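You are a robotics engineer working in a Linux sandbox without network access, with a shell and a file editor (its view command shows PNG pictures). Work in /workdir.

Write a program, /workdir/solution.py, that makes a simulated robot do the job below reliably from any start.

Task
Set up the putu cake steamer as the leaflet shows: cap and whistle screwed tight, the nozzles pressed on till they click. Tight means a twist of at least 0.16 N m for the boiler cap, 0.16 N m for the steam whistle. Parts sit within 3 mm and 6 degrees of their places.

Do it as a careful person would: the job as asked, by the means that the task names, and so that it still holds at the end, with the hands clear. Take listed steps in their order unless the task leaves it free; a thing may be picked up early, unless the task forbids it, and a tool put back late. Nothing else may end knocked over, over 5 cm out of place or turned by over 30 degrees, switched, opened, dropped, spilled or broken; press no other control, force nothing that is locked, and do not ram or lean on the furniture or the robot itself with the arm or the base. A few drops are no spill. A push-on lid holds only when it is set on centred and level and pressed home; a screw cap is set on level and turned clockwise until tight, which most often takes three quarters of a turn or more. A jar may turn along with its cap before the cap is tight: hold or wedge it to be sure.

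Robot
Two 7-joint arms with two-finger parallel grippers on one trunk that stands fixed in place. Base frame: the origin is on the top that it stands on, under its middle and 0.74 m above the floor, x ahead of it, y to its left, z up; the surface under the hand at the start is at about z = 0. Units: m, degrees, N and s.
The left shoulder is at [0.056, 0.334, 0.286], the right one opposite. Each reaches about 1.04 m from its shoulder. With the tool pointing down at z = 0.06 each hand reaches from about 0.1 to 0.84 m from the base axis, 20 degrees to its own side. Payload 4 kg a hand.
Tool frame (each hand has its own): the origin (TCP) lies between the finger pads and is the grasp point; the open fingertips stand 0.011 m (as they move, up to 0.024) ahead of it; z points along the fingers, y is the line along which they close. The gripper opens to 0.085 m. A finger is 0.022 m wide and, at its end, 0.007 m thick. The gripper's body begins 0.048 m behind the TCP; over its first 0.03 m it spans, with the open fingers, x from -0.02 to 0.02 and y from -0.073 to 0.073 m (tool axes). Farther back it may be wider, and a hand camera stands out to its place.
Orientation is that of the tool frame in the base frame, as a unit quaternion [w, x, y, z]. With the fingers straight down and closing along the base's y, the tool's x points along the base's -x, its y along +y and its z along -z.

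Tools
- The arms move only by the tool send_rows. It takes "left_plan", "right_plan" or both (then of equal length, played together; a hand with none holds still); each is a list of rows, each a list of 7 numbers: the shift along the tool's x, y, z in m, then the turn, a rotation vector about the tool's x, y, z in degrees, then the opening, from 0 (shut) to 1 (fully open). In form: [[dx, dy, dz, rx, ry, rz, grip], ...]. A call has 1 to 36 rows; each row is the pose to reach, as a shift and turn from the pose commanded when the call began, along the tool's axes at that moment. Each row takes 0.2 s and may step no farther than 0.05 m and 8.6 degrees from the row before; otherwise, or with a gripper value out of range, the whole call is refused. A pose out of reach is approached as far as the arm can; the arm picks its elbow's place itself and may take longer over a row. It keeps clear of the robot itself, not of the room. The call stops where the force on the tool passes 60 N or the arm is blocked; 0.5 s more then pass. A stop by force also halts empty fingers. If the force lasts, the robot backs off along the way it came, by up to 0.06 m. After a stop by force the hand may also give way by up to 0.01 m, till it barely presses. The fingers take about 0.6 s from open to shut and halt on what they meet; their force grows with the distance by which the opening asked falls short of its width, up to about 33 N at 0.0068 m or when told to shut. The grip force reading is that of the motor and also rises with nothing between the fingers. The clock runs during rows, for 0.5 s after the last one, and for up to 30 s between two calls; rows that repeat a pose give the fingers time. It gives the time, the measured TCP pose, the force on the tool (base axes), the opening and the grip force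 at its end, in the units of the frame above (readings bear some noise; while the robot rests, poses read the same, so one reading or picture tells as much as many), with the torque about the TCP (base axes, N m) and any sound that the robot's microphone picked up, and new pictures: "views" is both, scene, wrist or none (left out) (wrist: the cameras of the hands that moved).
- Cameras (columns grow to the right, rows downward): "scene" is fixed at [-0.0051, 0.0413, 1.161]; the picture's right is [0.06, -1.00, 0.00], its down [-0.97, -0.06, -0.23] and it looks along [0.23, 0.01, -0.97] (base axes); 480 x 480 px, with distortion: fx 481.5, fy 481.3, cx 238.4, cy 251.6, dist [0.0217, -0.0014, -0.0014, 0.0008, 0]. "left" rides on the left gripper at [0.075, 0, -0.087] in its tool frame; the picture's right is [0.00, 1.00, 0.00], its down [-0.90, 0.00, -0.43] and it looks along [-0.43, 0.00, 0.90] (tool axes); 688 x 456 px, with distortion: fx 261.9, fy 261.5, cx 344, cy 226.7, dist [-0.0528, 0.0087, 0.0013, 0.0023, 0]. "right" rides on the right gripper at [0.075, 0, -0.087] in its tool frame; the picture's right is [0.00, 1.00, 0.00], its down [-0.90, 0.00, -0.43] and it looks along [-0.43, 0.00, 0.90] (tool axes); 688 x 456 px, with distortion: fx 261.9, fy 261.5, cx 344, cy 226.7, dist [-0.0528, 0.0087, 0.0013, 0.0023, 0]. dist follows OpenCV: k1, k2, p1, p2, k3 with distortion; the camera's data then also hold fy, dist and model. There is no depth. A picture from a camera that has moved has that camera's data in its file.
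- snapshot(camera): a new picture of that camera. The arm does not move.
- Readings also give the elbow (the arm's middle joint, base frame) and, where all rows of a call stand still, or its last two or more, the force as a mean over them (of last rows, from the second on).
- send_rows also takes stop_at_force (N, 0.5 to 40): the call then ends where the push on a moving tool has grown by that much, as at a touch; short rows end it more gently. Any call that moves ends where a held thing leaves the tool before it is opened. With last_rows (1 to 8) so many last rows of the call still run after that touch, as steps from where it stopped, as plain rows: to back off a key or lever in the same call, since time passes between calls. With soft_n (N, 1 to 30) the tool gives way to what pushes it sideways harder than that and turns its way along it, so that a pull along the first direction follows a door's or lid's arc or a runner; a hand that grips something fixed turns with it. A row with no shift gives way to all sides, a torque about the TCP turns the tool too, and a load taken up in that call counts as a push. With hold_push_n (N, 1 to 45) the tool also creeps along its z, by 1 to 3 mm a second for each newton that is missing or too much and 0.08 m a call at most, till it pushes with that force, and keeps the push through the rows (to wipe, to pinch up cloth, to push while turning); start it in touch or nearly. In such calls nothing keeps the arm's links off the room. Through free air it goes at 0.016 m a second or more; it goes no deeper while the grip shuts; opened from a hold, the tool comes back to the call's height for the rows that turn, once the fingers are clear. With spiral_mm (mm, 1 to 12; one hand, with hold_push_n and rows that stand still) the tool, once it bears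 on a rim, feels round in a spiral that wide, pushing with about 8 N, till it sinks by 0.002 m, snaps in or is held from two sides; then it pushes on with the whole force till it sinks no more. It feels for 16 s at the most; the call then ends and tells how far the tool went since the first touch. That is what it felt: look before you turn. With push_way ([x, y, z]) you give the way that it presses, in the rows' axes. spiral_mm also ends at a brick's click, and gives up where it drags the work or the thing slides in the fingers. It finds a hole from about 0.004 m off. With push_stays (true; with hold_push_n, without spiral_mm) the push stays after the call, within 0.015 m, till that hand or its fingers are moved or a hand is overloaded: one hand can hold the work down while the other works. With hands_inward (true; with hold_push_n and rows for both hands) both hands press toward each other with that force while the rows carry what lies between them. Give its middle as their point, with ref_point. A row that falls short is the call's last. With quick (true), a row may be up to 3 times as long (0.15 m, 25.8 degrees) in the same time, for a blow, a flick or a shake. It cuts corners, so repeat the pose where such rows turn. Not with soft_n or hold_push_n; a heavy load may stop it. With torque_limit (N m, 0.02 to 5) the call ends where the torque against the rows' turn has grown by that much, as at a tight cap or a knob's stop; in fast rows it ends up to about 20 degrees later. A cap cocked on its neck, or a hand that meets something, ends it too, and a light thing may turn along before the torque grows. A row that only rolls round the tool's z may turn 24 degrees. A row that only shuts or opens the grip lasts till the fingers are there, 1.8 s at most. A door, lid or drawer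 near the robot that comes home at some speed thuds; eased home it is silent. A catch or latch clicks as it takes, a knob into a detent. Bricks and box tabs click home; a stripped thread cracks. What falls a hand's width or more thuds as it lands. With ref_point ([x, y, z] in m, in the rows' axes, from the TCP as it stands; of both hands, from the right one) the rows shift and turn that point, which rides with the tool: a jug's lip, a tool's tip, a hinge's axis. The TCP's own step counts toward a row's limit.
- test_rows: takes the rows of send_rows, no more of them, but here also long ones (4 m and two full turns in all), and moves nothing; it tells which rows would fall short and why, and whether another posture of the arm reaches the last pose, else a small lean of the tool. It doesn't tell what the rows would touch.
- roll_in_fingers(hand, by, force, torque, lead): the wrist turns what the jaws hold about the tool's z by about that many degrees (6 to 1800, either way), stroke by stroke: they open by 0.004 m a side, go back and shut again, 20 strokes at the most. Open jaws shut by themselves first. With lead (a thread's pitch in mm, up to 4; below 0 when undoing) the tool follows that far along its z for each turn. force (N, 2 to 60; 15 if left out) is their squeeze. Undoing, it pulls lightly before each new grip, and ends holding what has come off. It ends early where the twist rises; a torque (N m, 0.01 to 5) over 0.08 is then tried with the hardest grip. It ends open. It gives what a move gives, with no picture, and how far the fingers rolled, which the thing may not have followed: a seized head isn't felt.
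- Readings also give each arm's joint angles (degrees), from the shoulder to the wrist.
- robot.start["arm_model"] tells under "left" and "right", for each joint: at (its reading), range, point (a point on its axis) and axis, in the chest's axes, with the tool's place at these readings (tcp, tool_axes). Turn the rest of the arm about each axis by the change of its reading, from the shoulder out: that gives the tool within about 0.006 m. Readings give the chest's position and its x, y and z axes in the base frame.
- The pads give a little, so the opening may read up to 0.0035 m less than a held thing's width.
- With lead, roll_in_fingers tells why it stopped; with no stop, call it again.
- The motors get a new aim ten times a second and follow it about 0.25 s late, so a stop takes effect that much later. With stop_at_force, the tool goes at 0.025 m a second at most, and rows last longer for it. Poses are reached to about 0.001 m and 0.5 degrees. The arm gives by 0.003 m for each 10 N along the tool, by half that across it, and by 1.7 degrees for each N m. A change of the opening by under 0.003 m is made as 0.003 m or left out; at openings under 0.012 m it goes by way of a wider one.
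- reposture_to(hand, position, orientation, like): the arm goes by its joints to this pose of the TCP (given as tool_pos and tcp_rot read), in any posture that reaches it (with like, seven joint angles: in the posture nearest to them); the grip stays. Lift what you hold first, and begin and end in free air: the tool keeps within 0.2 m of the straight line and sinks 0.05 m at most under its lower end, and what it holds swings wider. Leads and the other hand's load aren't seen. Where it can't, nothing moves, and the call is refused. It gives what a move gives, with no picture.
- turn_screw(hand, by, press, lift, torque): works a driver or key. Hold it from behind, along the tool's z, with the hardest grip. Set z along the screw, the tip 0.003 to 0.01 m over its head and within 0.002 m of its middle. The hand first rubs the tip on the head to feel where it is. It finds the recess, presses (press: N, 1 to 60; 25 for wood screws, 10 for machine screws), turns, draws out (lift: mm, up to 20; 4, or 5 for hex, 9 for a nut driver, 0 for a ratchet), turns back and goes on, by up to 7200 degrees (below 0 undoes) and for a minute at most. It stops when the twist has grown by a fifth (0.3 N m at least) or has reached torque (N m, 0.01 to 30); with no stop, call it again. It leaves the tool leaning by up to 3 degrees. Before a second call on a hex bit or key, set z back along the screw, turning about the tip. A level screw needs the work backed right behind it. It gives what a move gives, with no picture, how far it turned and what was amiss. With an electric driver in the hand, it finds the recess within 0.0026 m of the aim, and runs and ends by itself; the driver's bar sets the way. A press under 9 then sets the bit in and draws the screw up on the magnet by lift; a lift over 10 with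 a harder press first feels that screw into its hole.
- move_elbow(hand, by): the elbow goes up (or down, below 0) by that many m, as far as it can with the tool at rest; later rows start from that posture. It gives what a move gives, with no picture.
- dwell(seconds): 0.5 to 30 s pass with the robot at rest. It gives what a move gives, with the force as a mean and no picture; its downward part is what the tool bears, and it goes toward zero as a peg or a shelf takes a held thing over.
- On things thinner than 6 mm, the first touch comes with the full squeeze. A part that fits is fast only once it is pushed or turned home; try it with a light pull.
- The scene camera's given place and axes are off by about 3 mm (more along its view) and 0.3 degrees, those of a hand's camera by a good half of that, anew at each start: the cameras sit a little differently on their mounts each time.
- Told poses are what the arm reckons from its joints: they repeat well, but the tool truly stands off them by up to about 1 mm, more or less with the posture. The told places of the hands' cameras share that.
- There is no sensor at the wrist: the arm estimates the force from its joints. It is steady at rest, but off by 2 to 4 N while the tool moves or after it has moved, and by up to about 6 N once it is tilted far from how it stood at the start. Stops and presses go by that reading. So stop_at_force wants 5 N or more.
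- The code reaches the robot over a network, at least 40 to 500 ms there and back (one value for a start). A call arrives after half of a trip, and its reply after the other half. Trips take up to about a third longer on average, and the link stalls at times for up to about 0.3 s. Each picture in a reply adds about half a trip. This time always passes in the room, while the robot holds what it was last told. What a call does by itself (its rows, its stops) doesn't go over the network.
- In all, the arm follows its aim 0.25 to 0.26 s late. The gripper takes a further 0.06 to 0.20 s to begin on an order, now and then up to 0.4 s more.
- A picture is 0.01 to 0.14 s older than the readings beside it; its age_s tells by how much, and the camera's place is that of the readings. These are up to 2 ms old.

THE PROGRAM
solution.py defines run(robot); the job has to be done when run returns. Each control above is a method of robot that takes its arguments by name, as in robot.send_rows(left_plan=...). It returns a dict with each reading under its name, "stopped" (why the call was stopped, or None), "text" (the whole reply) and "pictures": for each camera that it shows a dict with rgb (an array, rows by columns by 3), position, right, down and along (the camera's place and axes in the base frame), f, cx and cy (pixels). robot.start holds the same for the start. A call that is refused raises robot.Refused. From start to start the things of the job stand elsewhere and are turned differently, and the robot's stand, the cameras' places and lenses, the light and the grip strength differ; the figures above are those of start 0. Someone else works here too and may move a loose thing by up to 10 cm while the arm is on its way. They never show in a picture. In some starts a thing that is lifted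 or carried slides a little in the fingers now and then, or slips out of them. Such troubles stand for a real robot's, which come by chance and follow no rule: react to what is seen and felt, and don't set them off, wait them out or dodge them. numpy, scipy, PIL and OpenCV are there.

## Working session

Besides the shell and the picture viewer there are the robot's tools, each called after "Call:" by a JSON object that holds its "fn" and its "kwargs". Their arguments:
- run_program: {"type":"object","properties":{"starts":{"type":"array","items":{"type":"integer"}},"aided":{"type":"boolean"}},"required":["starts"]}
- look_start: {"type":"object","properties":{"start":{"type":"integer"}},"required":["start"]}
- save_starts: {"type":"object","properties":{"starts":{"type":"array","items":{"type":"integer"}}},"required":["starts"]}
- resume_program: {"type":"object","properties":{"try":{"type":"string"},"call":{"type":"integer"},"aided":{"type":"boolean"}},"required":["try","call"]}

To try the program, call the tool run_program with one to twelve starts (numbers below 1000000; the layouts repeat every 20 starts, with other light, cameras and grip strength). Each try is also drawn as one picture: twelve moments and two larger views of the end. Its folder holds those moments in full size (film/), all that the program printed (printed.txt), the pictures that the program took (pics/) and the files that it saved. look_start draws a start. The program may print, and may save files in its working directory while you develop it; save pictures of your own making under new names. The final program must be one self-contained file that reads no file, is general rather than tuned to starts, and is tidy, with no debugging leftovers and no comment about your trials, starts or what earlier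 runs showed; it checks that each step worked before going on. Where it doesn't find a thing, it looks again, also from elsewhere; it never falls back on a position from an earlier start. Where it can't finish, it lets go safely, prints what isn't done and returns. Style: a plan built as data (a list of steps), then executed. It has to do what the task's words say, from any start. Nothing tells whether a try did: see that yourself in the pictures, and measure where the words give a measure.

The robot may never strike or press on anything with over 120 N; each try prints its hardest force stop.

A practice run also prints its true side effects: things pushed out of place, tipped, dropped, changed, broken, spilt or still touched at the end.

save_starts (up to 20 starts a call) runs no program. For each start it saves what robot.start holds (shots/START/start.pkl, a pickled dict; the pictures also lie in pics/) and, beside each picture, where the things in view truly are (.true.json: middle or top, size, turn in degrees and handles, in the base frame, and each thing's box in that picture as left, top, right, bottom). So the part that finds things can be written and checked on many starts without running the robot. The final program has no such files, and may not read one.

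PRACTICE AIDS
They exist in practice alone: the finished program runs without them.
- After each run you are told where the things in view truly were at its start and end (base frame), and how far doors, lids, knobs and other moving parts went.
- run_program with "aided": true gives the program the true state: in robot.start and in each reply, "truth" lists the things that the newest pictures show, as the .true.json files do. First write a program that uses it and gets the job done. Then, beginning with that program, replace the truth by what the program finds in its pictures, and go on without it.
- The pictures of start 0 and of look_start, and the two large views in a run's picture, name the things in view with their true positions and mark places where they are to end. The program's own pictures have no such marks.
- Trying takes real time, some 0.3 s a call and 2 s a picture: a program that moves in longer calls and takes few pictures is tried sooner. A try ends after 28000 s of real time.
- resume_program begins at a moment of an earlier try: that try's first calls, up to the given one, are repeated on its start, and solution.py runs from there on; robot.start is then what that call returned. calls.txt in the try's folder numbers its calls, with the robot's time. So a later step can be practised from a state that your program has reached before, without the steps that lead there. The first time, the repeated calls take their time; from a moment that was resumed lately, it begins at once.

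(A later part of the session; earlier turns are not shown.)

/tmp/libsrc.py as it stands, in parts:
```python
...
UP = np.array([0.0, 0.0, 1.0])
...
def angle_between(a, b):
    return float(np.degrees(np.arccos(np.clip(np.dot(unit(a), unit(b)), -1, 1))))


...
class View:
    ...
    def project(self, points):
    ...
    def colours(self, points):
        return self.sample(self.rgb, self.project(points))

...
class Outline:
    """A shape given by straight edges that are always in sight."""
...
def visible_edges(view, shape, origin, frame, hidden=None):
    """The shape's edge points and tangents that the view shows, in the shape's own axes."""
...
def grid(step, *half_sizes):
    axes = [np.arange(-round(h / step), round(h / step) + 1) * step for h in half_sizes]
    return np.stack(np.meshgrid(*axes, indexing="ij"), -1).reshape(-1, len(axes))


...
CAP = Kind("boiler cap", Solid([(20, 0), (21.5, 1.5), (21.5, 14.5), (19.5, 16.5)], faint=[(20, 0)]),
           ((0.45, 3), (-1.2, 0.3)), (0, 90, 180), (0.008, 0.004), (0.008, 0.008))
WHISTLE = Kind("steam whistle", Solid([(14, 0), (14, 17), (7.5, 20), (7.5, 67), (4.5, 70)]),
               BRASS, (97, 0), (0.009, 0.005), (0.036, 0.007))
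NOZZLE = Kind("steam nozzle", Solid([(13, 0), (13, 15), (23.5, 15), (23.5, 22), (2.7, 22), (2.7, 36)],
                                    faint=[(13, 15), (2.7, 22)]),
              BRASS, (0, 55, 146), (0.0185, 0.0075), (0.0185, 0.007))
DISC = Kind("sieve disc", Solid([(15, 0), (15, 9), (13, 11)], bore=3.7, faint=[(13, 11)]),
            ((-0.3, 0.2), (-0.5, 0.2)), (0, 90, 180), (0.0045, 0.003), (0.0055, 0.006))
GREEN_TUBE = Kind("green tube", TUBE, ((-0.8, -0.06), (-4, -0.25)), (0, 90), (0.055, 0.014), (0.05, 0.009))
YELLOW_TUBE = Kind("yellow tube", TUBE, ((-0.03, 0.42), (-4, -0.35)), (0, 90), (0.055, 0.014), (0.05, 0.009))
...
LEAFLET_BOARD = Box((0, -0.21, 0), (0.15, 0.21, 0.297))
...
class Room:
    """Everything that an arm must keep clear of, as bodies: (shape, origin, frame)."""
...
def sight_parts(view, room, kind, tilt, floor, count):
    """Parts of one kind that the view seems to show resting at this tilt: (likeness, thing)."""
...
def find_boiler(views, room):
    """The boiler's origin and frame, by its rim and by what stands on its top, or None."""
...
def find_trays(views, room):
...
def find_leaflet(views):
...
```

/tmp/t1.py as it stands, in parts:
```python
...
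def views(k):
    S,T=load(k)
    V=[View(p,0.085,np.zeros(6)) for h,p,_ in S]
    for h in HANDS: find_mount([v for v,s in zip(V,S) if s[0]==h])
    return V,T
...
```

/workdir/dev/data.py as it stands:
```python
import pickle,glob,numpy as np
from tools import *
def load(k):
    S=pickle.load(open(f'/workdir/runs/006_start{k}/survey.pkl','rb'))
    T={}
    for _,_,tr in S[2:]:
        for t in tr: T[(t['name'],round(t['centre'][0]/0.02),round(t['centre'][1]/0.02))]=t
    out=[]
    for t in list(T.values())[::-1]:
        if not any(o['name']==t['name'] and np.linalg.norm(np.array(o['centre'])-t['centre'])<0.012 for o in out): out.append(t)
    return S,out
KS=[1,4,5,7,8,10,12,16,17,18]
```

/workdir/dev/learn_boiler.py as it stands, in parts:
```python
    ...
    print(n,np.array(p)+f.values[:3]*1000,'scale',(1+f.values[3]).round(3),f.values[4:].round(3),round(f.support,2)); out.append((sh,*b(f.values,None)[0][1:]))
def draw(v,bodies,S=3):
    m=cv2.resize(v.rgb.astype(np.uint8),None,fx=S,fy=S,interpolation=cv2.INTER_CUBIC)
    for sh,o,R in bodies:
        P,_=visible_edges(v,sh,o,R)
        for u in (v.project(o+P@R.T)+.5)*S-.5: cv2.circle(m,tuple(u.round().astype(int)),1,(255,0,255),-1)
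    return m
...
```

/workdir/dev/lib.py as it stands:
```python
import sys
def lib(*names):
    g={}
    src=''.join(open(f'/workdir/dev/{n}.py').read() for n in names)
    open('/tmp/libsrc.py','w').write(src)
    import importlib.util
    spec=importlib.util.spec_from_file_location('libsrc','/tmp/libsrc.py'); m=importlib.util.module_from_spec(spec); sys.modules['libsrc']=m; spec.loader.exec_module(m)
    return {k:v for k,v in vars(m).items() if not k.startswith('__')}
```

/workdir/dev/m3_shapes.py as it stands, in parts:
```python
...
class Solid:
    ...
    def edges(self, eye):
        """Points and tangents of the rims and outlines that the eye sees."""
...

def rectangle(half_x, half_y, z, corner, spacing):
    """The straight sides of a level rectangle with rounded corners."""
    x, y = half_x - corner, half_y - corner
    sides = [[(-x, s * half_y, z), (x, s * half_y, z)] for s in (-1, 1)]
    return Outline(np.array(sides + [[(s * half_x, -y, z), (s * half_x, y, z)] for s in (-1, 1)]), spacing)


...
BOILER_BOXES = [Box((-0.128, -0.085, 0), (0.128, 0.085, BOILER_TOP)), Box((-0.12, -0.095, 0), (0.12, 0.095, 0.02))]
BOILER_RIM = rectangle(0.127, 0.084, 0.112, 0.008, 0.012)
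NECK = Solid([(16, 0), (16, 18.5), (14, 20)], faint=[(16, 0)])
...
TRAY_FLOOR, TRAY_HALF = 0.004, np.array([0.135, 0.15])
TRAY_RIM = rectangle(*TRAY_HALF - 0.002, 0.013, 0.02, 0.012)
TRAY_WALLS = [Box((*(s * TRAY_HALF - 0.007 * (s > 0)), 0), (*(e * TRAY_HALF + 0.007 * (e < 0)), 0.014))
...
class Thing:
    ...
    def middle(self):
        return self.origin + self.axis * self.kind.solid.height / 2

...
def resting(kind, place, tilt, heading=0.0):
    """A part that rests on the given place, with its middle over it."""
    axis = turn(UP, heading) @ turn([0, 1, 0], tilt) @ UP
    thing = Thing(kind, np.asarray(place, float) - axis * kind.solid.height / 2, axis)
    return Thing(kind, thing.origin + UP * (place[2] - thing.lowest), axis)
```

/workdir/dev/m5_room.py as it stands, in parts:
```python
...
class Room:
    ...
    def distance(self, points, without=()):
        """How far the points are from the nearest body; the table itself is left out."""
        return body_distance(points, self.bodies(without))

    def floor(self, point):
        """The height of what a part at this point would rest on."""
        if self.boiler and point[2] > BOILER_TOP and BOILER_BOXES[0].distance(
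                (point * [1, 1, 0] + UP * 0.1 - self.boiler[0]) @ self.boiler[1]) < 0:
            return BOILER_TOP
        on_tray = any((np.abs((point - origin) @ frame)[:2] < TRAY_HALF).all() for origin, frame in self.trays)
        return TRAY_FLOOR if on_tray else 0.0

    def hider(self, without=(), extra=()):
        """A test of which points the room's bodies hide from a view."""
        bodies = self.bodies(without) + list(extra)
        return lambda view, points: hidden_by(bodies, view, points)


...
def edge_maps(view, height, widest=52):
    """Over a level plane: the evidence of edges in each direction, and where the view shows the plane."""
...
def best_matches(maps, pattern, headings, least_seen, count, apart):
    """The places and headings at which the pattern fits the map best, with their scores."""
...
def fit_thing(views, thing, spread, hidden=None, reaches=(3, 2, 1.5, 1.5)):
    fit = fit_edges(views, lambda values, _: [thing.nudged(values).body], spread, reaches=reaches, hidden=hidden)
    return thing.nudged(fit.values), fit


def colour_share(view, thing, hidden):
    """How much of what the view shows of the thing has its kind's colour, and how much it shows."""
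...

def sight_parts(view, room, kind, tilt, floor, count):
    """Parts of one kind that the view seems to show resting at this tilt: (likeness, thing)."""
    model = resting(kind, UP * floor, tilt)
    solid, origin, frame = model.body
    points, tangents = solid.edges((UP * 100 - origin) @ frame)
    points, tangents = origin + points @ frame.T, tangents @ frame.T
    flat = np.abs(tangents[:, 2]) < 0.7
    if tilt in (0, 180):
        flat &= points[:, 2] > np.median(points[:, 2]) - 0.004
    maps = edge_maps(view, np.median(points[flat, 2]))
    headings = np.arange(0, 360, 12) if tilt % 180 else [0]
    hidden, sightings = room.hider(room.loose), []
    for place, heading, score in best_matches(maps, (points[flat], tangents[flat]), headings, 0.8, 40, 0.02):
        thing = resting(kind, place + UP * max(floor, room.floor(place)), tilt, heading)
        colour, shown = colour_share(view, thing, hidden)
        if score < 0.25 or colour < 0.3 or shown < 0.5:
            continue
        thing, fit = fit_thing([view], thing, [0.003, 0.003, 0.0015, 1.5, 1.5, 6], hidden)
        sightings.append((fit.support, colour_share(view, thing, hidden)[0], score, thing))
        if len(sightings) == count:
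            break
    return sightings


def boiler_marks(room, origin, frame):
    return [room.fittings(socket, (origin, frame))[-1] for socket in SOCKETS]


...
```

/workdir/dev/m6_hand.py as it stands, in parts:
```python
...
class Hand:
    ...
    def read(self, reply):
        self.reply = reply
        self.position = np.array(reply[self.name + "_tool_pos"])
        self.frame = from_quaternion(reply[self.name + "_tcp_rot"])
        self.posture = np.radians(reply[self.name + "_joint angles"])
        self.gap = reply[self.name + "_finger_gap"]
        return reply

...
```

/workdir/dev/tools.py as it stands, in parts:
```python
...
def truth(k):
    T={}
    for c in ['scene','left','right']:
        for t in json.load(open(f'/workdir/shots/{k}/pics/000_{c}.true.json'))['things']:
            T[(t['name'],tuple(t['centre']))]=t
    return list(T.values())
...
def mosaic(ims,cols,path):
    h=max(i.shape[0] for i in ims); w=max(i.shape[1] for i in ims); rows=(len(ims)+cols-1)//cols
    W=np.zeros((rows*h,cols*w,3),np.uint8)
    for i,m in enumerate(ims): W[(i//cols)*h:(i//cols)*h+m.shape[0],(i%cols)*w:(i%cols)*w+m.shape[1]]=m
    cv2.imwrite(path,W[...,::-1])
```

```bash
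cd /workdir/dev && cat > /tmp/t2.py <<'E'
exec(open('/tmp/t1.py').read().split("if __name__")[0])
ims=[]
for k,name,vi in ((10,'white',2),(10,'white',3),(10,'black',5),(10,'black',6)):
    V,T=views(k); t=[t for t in T if name in t['name']][0]
    g=grid(0.0005,0.16,0.17,0).reshape(641,681,3)+[*t['centre'][:2],0.014]
    im=V[vi].colours(g); im=np.clip(im*(1.8 if name=='black' else 1),0,255).astype(np.uint8).copy()
    for x in (-135,135): im[320+2*x,::12]=(255,0,0)
    for y in (-150,150): im[::12,340+2*y]=(255,0,0)
    ims.append(im)
mosaic(ims,2,'/tmp/m.png')
E
python /tmp/t2.py; cat > /tmp/t3.py <<'E'
exec(open('/tmp/t1.py').read().split("if __name__")[0])
KINDS={'cap':CAP,'whistle':WHISTLE,'nozzle':NOZZLE,'disc':DISC,'green':GREEN_TUBE,'yellow':YELLOW_TUBE}
import collections
st=collections.defaultdict(list)
for k in KS:
    V,T=views(k); room=Room(); room.boiler=find_boiler(V,room)[0][3]; room.trays=[p for s,_,p in find_trays(V,room)[:2]]
    room.leaflet=(LEAFLET_BOARD,*find_leaflet(V)[2]); room.walls={}
    t0=time.time()
    for n,kind in KINDS.items():
        tr=[t for t in T if n in t['name']]; best=[0]*len(tr)
        for v in V[2:]:
            for sup,col,sc,th in sight_parts(v,room,kind,kind.rests[0],0.002,8):
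                d=[np.linalg.norm((th.middle-t['centre'])[:2]) for t in tr]; i=int(np.argmin(d)); ok=d[i]<0.008
                if ok and n=='whistle': ok=abs((np.degrees(np.arctan2(th.axis[1],th.axis[0]))-tr[i]['yaw']+180)%360-180)<15 or k==0
                st[n,ok].append((round(sup,2),round(col,2),round(float(sc),2),k,round(d[i]*1000,1)))
                if ok: best[i]=max(best[i],sup*col)
        st[n,'best']+=[(round(b,2),k) for b in best]
    print(k,round(time.time()-t0,1),end='; ')
print()
for n in KINDS:
    print(n,'worst true best',sorted(st[n,'best'])[:5],'\n   top false',sorted(st[n,False],key=lambda s:-s[0]*s[1])[:5],'\n   err',np.percentile([s[4] for s in st[n,True]],[50,90,100]))
E
python /tmp/t3.py
```

```text
1 10.5; 4 10.1; 5 9.6; 7 10.7; 8 10.9; 10 9.5; 12 9.3; 16 9.3; 17 10.1; 18 9.0; 
cap worst true best [(0.53, 7), (0.57, 1), (0.59, 16), (0.6, 4), (0.6, 18)] 
   top false [(0.38, 0.58, 0.43, 12, np.float64(10.7)), (0.28, 0.6, 0.59, 17, np.float64(15.4)), (0.27, 0.58, 0.6, 4, np.float64(13.2)), (0.25, 0.58, 0.58, 12, np.float64(16.8)), (0.23, 0.51, 0.39, 7, np.float64(18.5))] 
   err [1.  2.4 7.3]
whistle worst true best [(0, 5), (0, 8), (0, 10), (0, 16), (0.25, 1)] 
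   top false [(0.53, 0.94, 0.66, 8, np.float64(2.0)), (0.45, 0.99, 0.65, 10, np.float64(0.3)), (0.6, 0.64, 0.7, 5, np.float64(2.3)), (0.61, 0.58, 0.58, 16, np.float64(1.6)), (0.37, 0.94, 0.55, 8, np.float64(29.1))] 
   err [3.6  6.64 7.4 ]
nozzle worst true best [(0.3, 10), (0.4, 8), (0.44, 1), (0.47, 10), (0.47, 12)] 
   top false [(0.46, 0.93, 0.78, 16, np.float64(590.9)), (0.43, 0.99, 0.71, 5, np.float64(413.2)), (0.46, 0.86, 0.81, 12, np.float64(374.5)), (0.41, 0.96, 0.74, 8, np.float64(652.0)), (0.4, 0.94, 0.78, 17, np.float64(612.4))] 
   err [1.1 2.2 3.1]
disc worst true best [(0.36, 12), (0.39, 12), (0.4, 18), (0.41, 1), (0.42, 17)] 
   top false [(0.56, 0.81, 0.47, 16, np.float64(125.0)), (0.39, 0.95, 0.37, 12, np.float64(568.9)), (0.36, 1.0, 0.44, 7, np.float64(401.6)), (0.36, 1.0, 0.39, 8, np.float64(418.6)), (0.37, 0.97, 0.36, 10, np.float64(463.4))] 
   err [1.6  2.78 5.1 ]
green worst true best [(0.62, 1), (0.64, 16), (0.67, 7), (0.68, 1), (0.72, 5)] 
   top false [(0.77, 0.42, 0.99, 7, np.float64(75.6)), (0.72, 0.37, 0.98, 7, np.float64(75.9)), (0.3, 0.81, 0.38, 12, np.float64(38.5)), (0.24, 0.75, 0.45, 17, np.float64(32.6)), (0.25, 0.68, 0.38, 5, np.float64(36.6))] 
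   err [1.3  2.22 3.3 ]
yellow worst true best [(0.6, 8), (0.6, 17), (0.63, 7), (0.63, 8), (0.73, 4)] 
   top false [(0.39, 0.87, 0.32, 5, np.float64(125.8)), (0.36, 0.91, 0.4, 17, np.float64(21.3)), (0.38, 0.78, 0.33, 4, np.float64(458.1)), (0.26, 0.94, 0.48, 16, np.float64(846.2)), (0.28, 0.87, 0.51, 4, np.float64(465.8))] 
   err [1.  2.1 3.4]
```

View /tmp/m.png

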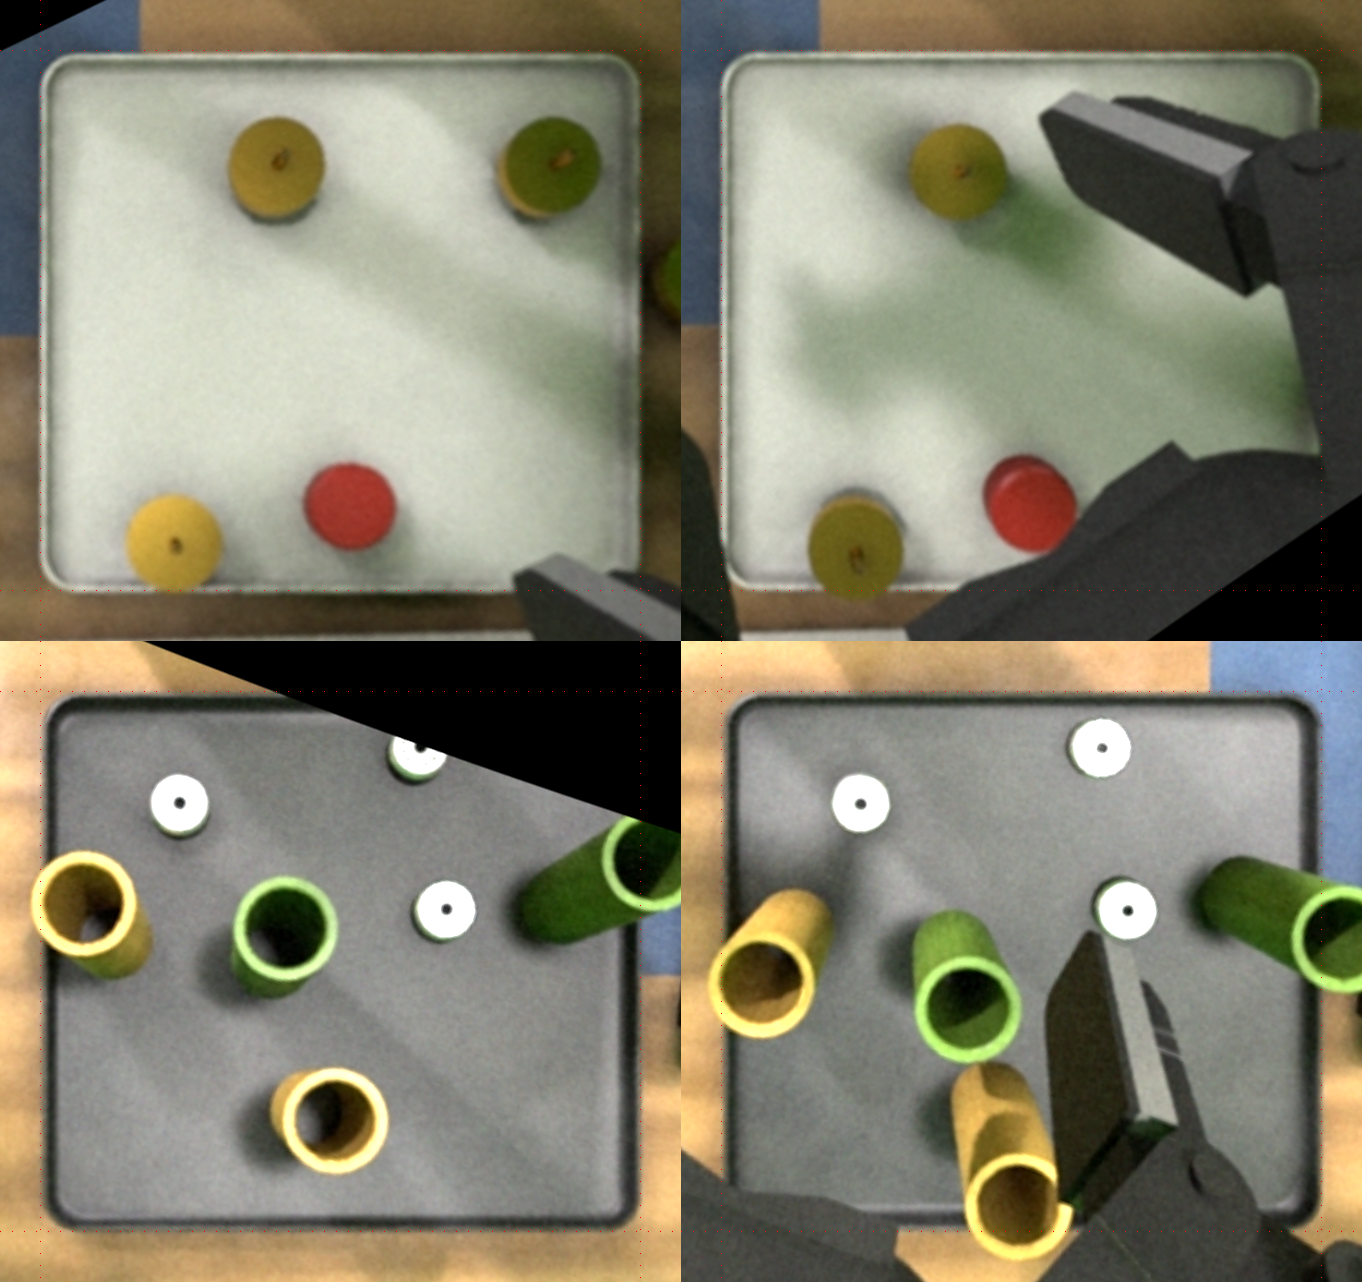

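```bash
cd /workdir/dev && python - <<'E'
s=open('m5_room.py').read()
a=s.index('def sight_parts'); b=s.index('def boiler_marks')
s=s[:a]+'''def glimpses(view, room, kind, tilt, floor):
    """Places where the view seems to show a part of this kind at rest with this tilt: (score, thing)."""
    solid, origin, frame = resting(kind, UP * floor, tilt).body
    points, tangents = solid.edges((UP * 100 - origin) @ frame)
    points, tangents = origin + points @ frame.T, tangents @ frame.T
    flat = np.abs(tangents[:, 2]) < 0.7
    if tilt % 180 == 0:
        flat &= points[:, 2] > np.median(points[:, 2]) - 0.004
    maps = edge_maps(view, np.median(points[flat, 2]))
    headings = np.arange(0, 360, 12) if tilt % 180 else [0]
    hidden = room.hider()
    for place, heading, score in best_matches(maps, (points[flat], tangents[flat]), headings, 0.8, 40, 0.012):
        thing = resting(kind, place + UP * room.floor(place + UP * floor), tilt, heading)
        if score > 0.3 and room.distance(thing.middle) > kind.solid.radius / 2:
            colour, shown = colour_share(view, thing, hidden)
            if colour > 0.35 and shown > 0.5:
                yield score * colour, thing


def examine(views, thing, hidden, spread=(0.003, 0.003, 0.001, 1.5, 1.5, 6)):
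    """Fits the thing in the views that show it well; gives it back with its likeness, from 0 to 1."""
    views = [v for v in views if angle_between(v.eye - thing.middle, UP) < 52
             and colour_share(v, thing, hidden)[1] > 0.5]
    if not views:
        return thing, 0.0
    thing, fit = fit_thing(views, thing, spread, hidden)
    return thing, fit.support * np.mean([colour_share(v, thing, hidden)[0] for v in views]), fit.support, len(views)


def find_parts(views, room, kind, tilt, floor=0.002):
    """The parts of one kind that rest with this tilt and are not known yet, the likeliest first."""
    tried, found, hidden = [], [], room.hider()
    seen = [glimpse for view in views for glimpse in glimpses(view, room, kind, tilt, floor)]
    for _, thing in sorted(seen, key=lambda glimpse: -glimpse[0]):
        if len(tried) < 14 and all(np.linalg.norm(thing.origin - other.origin) > 0.008 for other in tried):
            tried.append(thing)
            found.append(examine(views, thing, hidden))
    best = []
    for thing, likeness, *more in sorted(found, key=lambda f: -f[1]):
        if all(np.linalg.norm(thing.middle - other[0].middle) > 2 * kind.solid.radius - 0.004 for other in best):
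            best.append((thing, likeness, *more))
    return best


'''+s[b:]
open('m5_room.py','w').write(s)
s=open('m3_shapes.py').read()
s=s.replace('''TRAY_RIM = rectangle(*TRAY_HALF - 0.002, 0.013, 0.02, 0.012)''','''TRAY_RIM = Outline(np.vstack([rectangle(*TRAY_HALF - inset, 0.013, 0.02) for inset in (0.0005, 0.005)]), 0.02)''')
s=s.replace('''def rectangle(half_x, half_y, z, corner, spacing):''','''def rectangle(half_x, half_y, z, corner):''').replace('''    return Outline(np.array(sides + [[(s * half_x, -y, z), (s * half_x, y, z)] for s in (-1, 1)]), spacing)''','''    return np.array(sides + [[(s * half_x, -y, z), (s * half_x, y, z)] for s in (-1, 1)])''')
s=s.replace("BOILER_RIM = rectangle(0.127, 0.084, 0.112, 0.008, 0.012)","BOILER_RIM = Outline(rectangle(0.127, 0.084, 0.112, 0.008), 0.012)")
open('m3_shapes.py','w').write(s)
E
cat > /tmp/t3.py <<'E'
exec(open('/tmp/t1.py').read().split("if __name__")[0])
KINDS={'green':(GREEN_TUBE,2),'yellow':(YELLOW_TUBE,2),'cap':(CAP,1),'nozzle':(NOZZLE,4),'disc':(DISC,4),'whistle':(WHISTLE,1)}
import collections
st=collections.defaultdict(list)
for k in KS:
    V,T=views(k); room=Room(); room.boiler=find_boiler(V,room)[0][3]; TR=find_trays(V,room); room.trays=[p for s,_,p in TR[:2]]
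    room.leaflet=(LEAFLET_BOARD,*find_leaflet(V)[2]); room.walls={}
    t0=time.time()
    te=[np.round(min([(o[:2]-t['centre'][:2])*1000 for o,f in room.trays],key=np.linalg.norm)).tolist() for t in T if 'tray' in t['name']]
    for n,(kind,cnt) in KINDS.items():
        tr=[t for t in T if n in t['name']]
        if n=='whistle': tr[0]['yaw']=[t for t in truth(k) if n in t['name']][0]['yaw']
        R=find_parts(V,room,kind,kind.rests[0]); got=0
        for th,lk,*more in R:
            d=[np.linalg.norm((th.middle-t['centre'])[:2]) for t in tr]; i=int(np.argmin(d)); ok=d[i]<0.008
            if ok and n=='whistle': ok=abs((np.degrees(np.arctan2(th.axis[1],th.axis[0]))-tr[i]['yaw']+180)%360-180)<15
            st[n,bool(ok)].append((round(float(lk),2),*np.round(more,2).tolist(),k,round(float(d[i])*1000,1) if ok else np.round(th.middle[:2],2).tolist())); got+=ok
        if got<cnt: print('MISSING',k,n,got,len(tr))
        room.loose+=[r[0] for r in R[:cnt]]
    print(k,round(time.time()-t0,1),te,[round(float(t[0]),2) for t in TR])
for n in KINDS:
    print(n,'worst true',sorted(st[n,True])[:4],'\n   top false',sorted(st[n,False])[::-1][:4],'\n   err',np.percentile([s[4] for s in st[n,True]],[50,90,100]))
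E
python /tmp/t3.py
```

```text
1 17.1 [[1.0, 1.0], [3.0, 3.0]] [0.77, 0.69, 0.51]
4 15.0 [[3.0, -0.0]] [0.78, 0.76, 0.58]
MISSING 5 nozzle 3 4
MISSING 5 whistle 0 1
5 13.9 [[1.0, 2.0], [2.0, -1.0]] [0.77, 0.76, 0.57]
7 15.3 [[0.0, -0.0], [2.0, -1.0]] [0.81, 0.7, 0.57]
MISSING 8 whistle 0 1
8 17.9 [[3.0, -1.0]] [0.8, 0.76, 0.57]
MISSING 10 whistle 0 1
10 16.4 [[-2.0, 1.0], [4.0, -1.0]] [0.83, 0.73, 0.52]
12 16.1 [[1.0, 1.0], [2.0, -2.0]] [0.74, 0.68, 0.57]
MISSING 16 whistle 0 1
16 17.3 [[2.0, -0.0]] [0.8, 0.77, 0.61]
17 16.1 [[2.0, -0.0]] [0.76, 0.67, 0.56]
18 16.8 [[2.0, 2.0]] [0.73, 0.73, 0.56]
green worst true [(0.54, 0.65, 4.0, 1, 1.0), (0.56, 0.77, 4.0, 16, 1.3), (0.58, 0.63, 5.0, 17, 1.0), (0.61, 0.65, 4.0, 7, 1.1)] 
   top false [(0.19, 0.72, 4.0, 7, [0.29, -0.29]), (0.1, 0.17, 2.0, 7, [0.19, 0.45]), (0.09, 0.09, 1.0, 17, [-0.0, -0.39]), (0.08, 0.21, 2.0, 8, [0.41, -0.48])] 
   err [1.15 2.11 2.4 ]
yellow worst true [(0.48, 0.75, 4.0, 7, 0.5), (0.49, 0.75, 4.0, 7, 0.5), (0.62, 0.76, 4.0, 10, 0.3), (0.63, 0.67, 4.0, 18, 1.4)] 
   top false [(0.18, 0.2, 3.0, 8, [0.38, 0.03]), (0.16, 0.19, 3.0, 1, [0.37, -0.04]), (0.16, 0.16, 1.0, 4, [0.11, 0.37]), (0.14, 0.18, 3.0, 16, [0.45, -0.4])] 
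   err [1.1  2.02 2.3 ]
cap worst true [(0.43, 0.61, 4.0, 1, 0.3), (0.45, 0.58, 4.0, 17, 1.4), (0.46, 0.64, 4.0, 10, 1.0), (0.48, 0.61, 3.0, 12, 0.6)] 
   top false [] 
   err [1.05 1.41 1.5 ]
nozzle worst true [(0.28, 0.43, 3.0, 1, 0.9), (0.3, 0.49, 2.0, 10, 2.4), (0.35, 0.55, 2.0, 8, 1.1), (0.37, 0.57, 3.0, 12, 0.9)] 
   top false [(0.16, 0.23, 1.0, 18, [0.09, 0.4]), (0.15, 0.21, 1.0, 16, [0.09, 0.4]), (0.15, 0.19, 2.0, 10, [0.38, 0.57]), (0.13, 0.21, 3.0, 8, [0.32, 0.42])] 
   err [0.9 1.3 2.4]
disc worst true [(0.35, 0.44, 1.0, 12, 3.0), (0.4, 0.47, 2.0, 18, 1.2), (0.4, 0.51, 2.0, 8, 0.4), (0.41, 0.43, 4.0, 17, 1.3)] 
   top false [(0.26, 0.27, 2.0, 17, [0.38, -0.51]), (0.25, 0.25, 2.0, 18, [0.3, -0.17]), (0.23, 0.26, 3.0, 16, [0.44, -0.55]), (0.23, 0.23, 4.0, 7, [0.39, 0.22])] 
   err [1.1  2.21 3.  ]
whistle worst true [(0.29, 0.51, 5.0, 4, 0.8), (0.3, 0.44, 4.0, 1, 0.9), (0.31, 0.53, 5.0, 17, 0.4), (0.34, 0.46, 4.0, 12, 0.9)] 
   top false [(0.42, 0.44, 3.0, 8, [0.3, 0.43]), (0.37, 0.4, 2.0, 10, [0.4, 0.59]), (0.36, 0.5, 3.0, 5, [0.36, 0.51]), (0.3, 0.53, 6.0, 16, [0.42, 0.08])] 
   err [0.9 1.3 1.7]
```

```bash
cd /workdir/dev && cat >> /tmp/t1.py <<'E'
def draw(v,bodies,centre,half=45,scale=5,hidden=None):
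    c=v.project(np.array(centre)); M=np.array([[scale,0,(half-c[0])*scale],[0,scale,(half-c[1])*scale]])
    im=cv2.warpAffine(v.rgb,M,(2*half*scale,)*2,flags=cv2.INTER_CUBIC); im=np.clip(im,0,255).astype(np.uint8)
    for sh,o,f in bodies:
        p,t=visible_edges(v,sh,o,f,hidden)
        if len(p):
            for q in v.project(o+p@f.T): cv2.circle(im,tuple(np.round((q-c+half)*scale).astype(int).tolist()),1,(255,0,255),-1)
    return im
def setup(k):
    V,T=views(k); room=Room(); room.boiler=find_boiler(V,room)[0][3]; TR=find_trays(V,room); room.trays=[p for s,_,p in TR[:2]]
    room.leaflet=(LEAFLET_BOARD,*find_leaflet(V)[2]); room.walls={}
    return V,T,room
E
python - <<'E'
s=open('/tmp/t1.py').read()
a=s.index("if __name__"); b=s.index("def draw")
open('/tmp/t1.py','w').write(s[:a]+s[b:]+s[a:b])
E
cat > /tmp/t4.py <<'E'
exec(open('/tmp/t1.py').read().split("if __name__")[0])
ims=[]
for k in (5,8,10,16):
    V,T,room=setup(k)
    th=find_parts(V,room,WHISTLE,97)[0][0]; print(k,np.degrees(np.arctan2(th.axis[1],th.axis[0])),th.tilt,[t['yaw'] for t in T if 'whis' in t['name']])
    ims.append(draw(V[2],[th.body],th.middle,34))
    if k==5:
        R=find_parts(V,room,NOZZLE,0); print([(r[0].middle,round(r[1],2)) for r in R],[t['centre'] for t in T if 'nozz' in t['name']])
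        extra=[draw(v,[],(0.227,0.25,0.02),34) for v in V[2:6]]
mosaic(ims+extra,4,'/tmp/m.png')
E
python /tmp/t4.py
```

```text
5 93.06396513150806 94.90908195556473 [-92.0]
[(array([0.359, 0.275, 0.02 ]), np.float64(0.56)), (array([0.331, 0.352, 0.02 ]), np.float64(0.52)), (array([0.244, 0.465, 0.021]), np.float64(0.41)), (array([ 0.415, -0.095,  0.021]), np.float64(0.19)), (array([ 0.425, -0.317,  0.022]), np.float64(0.15)), (array([ 0.421, -0.16 ,  0.022]), np.float64(0.07))] [[0.332, 0.351, 0.022], [0.227, 0.25, 0.023], [0.359, 0.274, 0.022], [0.244, 0.464, 0.022]]
8 -167.77806006182567 95.95121128939816 [167.0]
10 4.396207541524603 96.24931665933262 [72.0]
16 65.9575438140828 96.43122234896734 [126.0]
```

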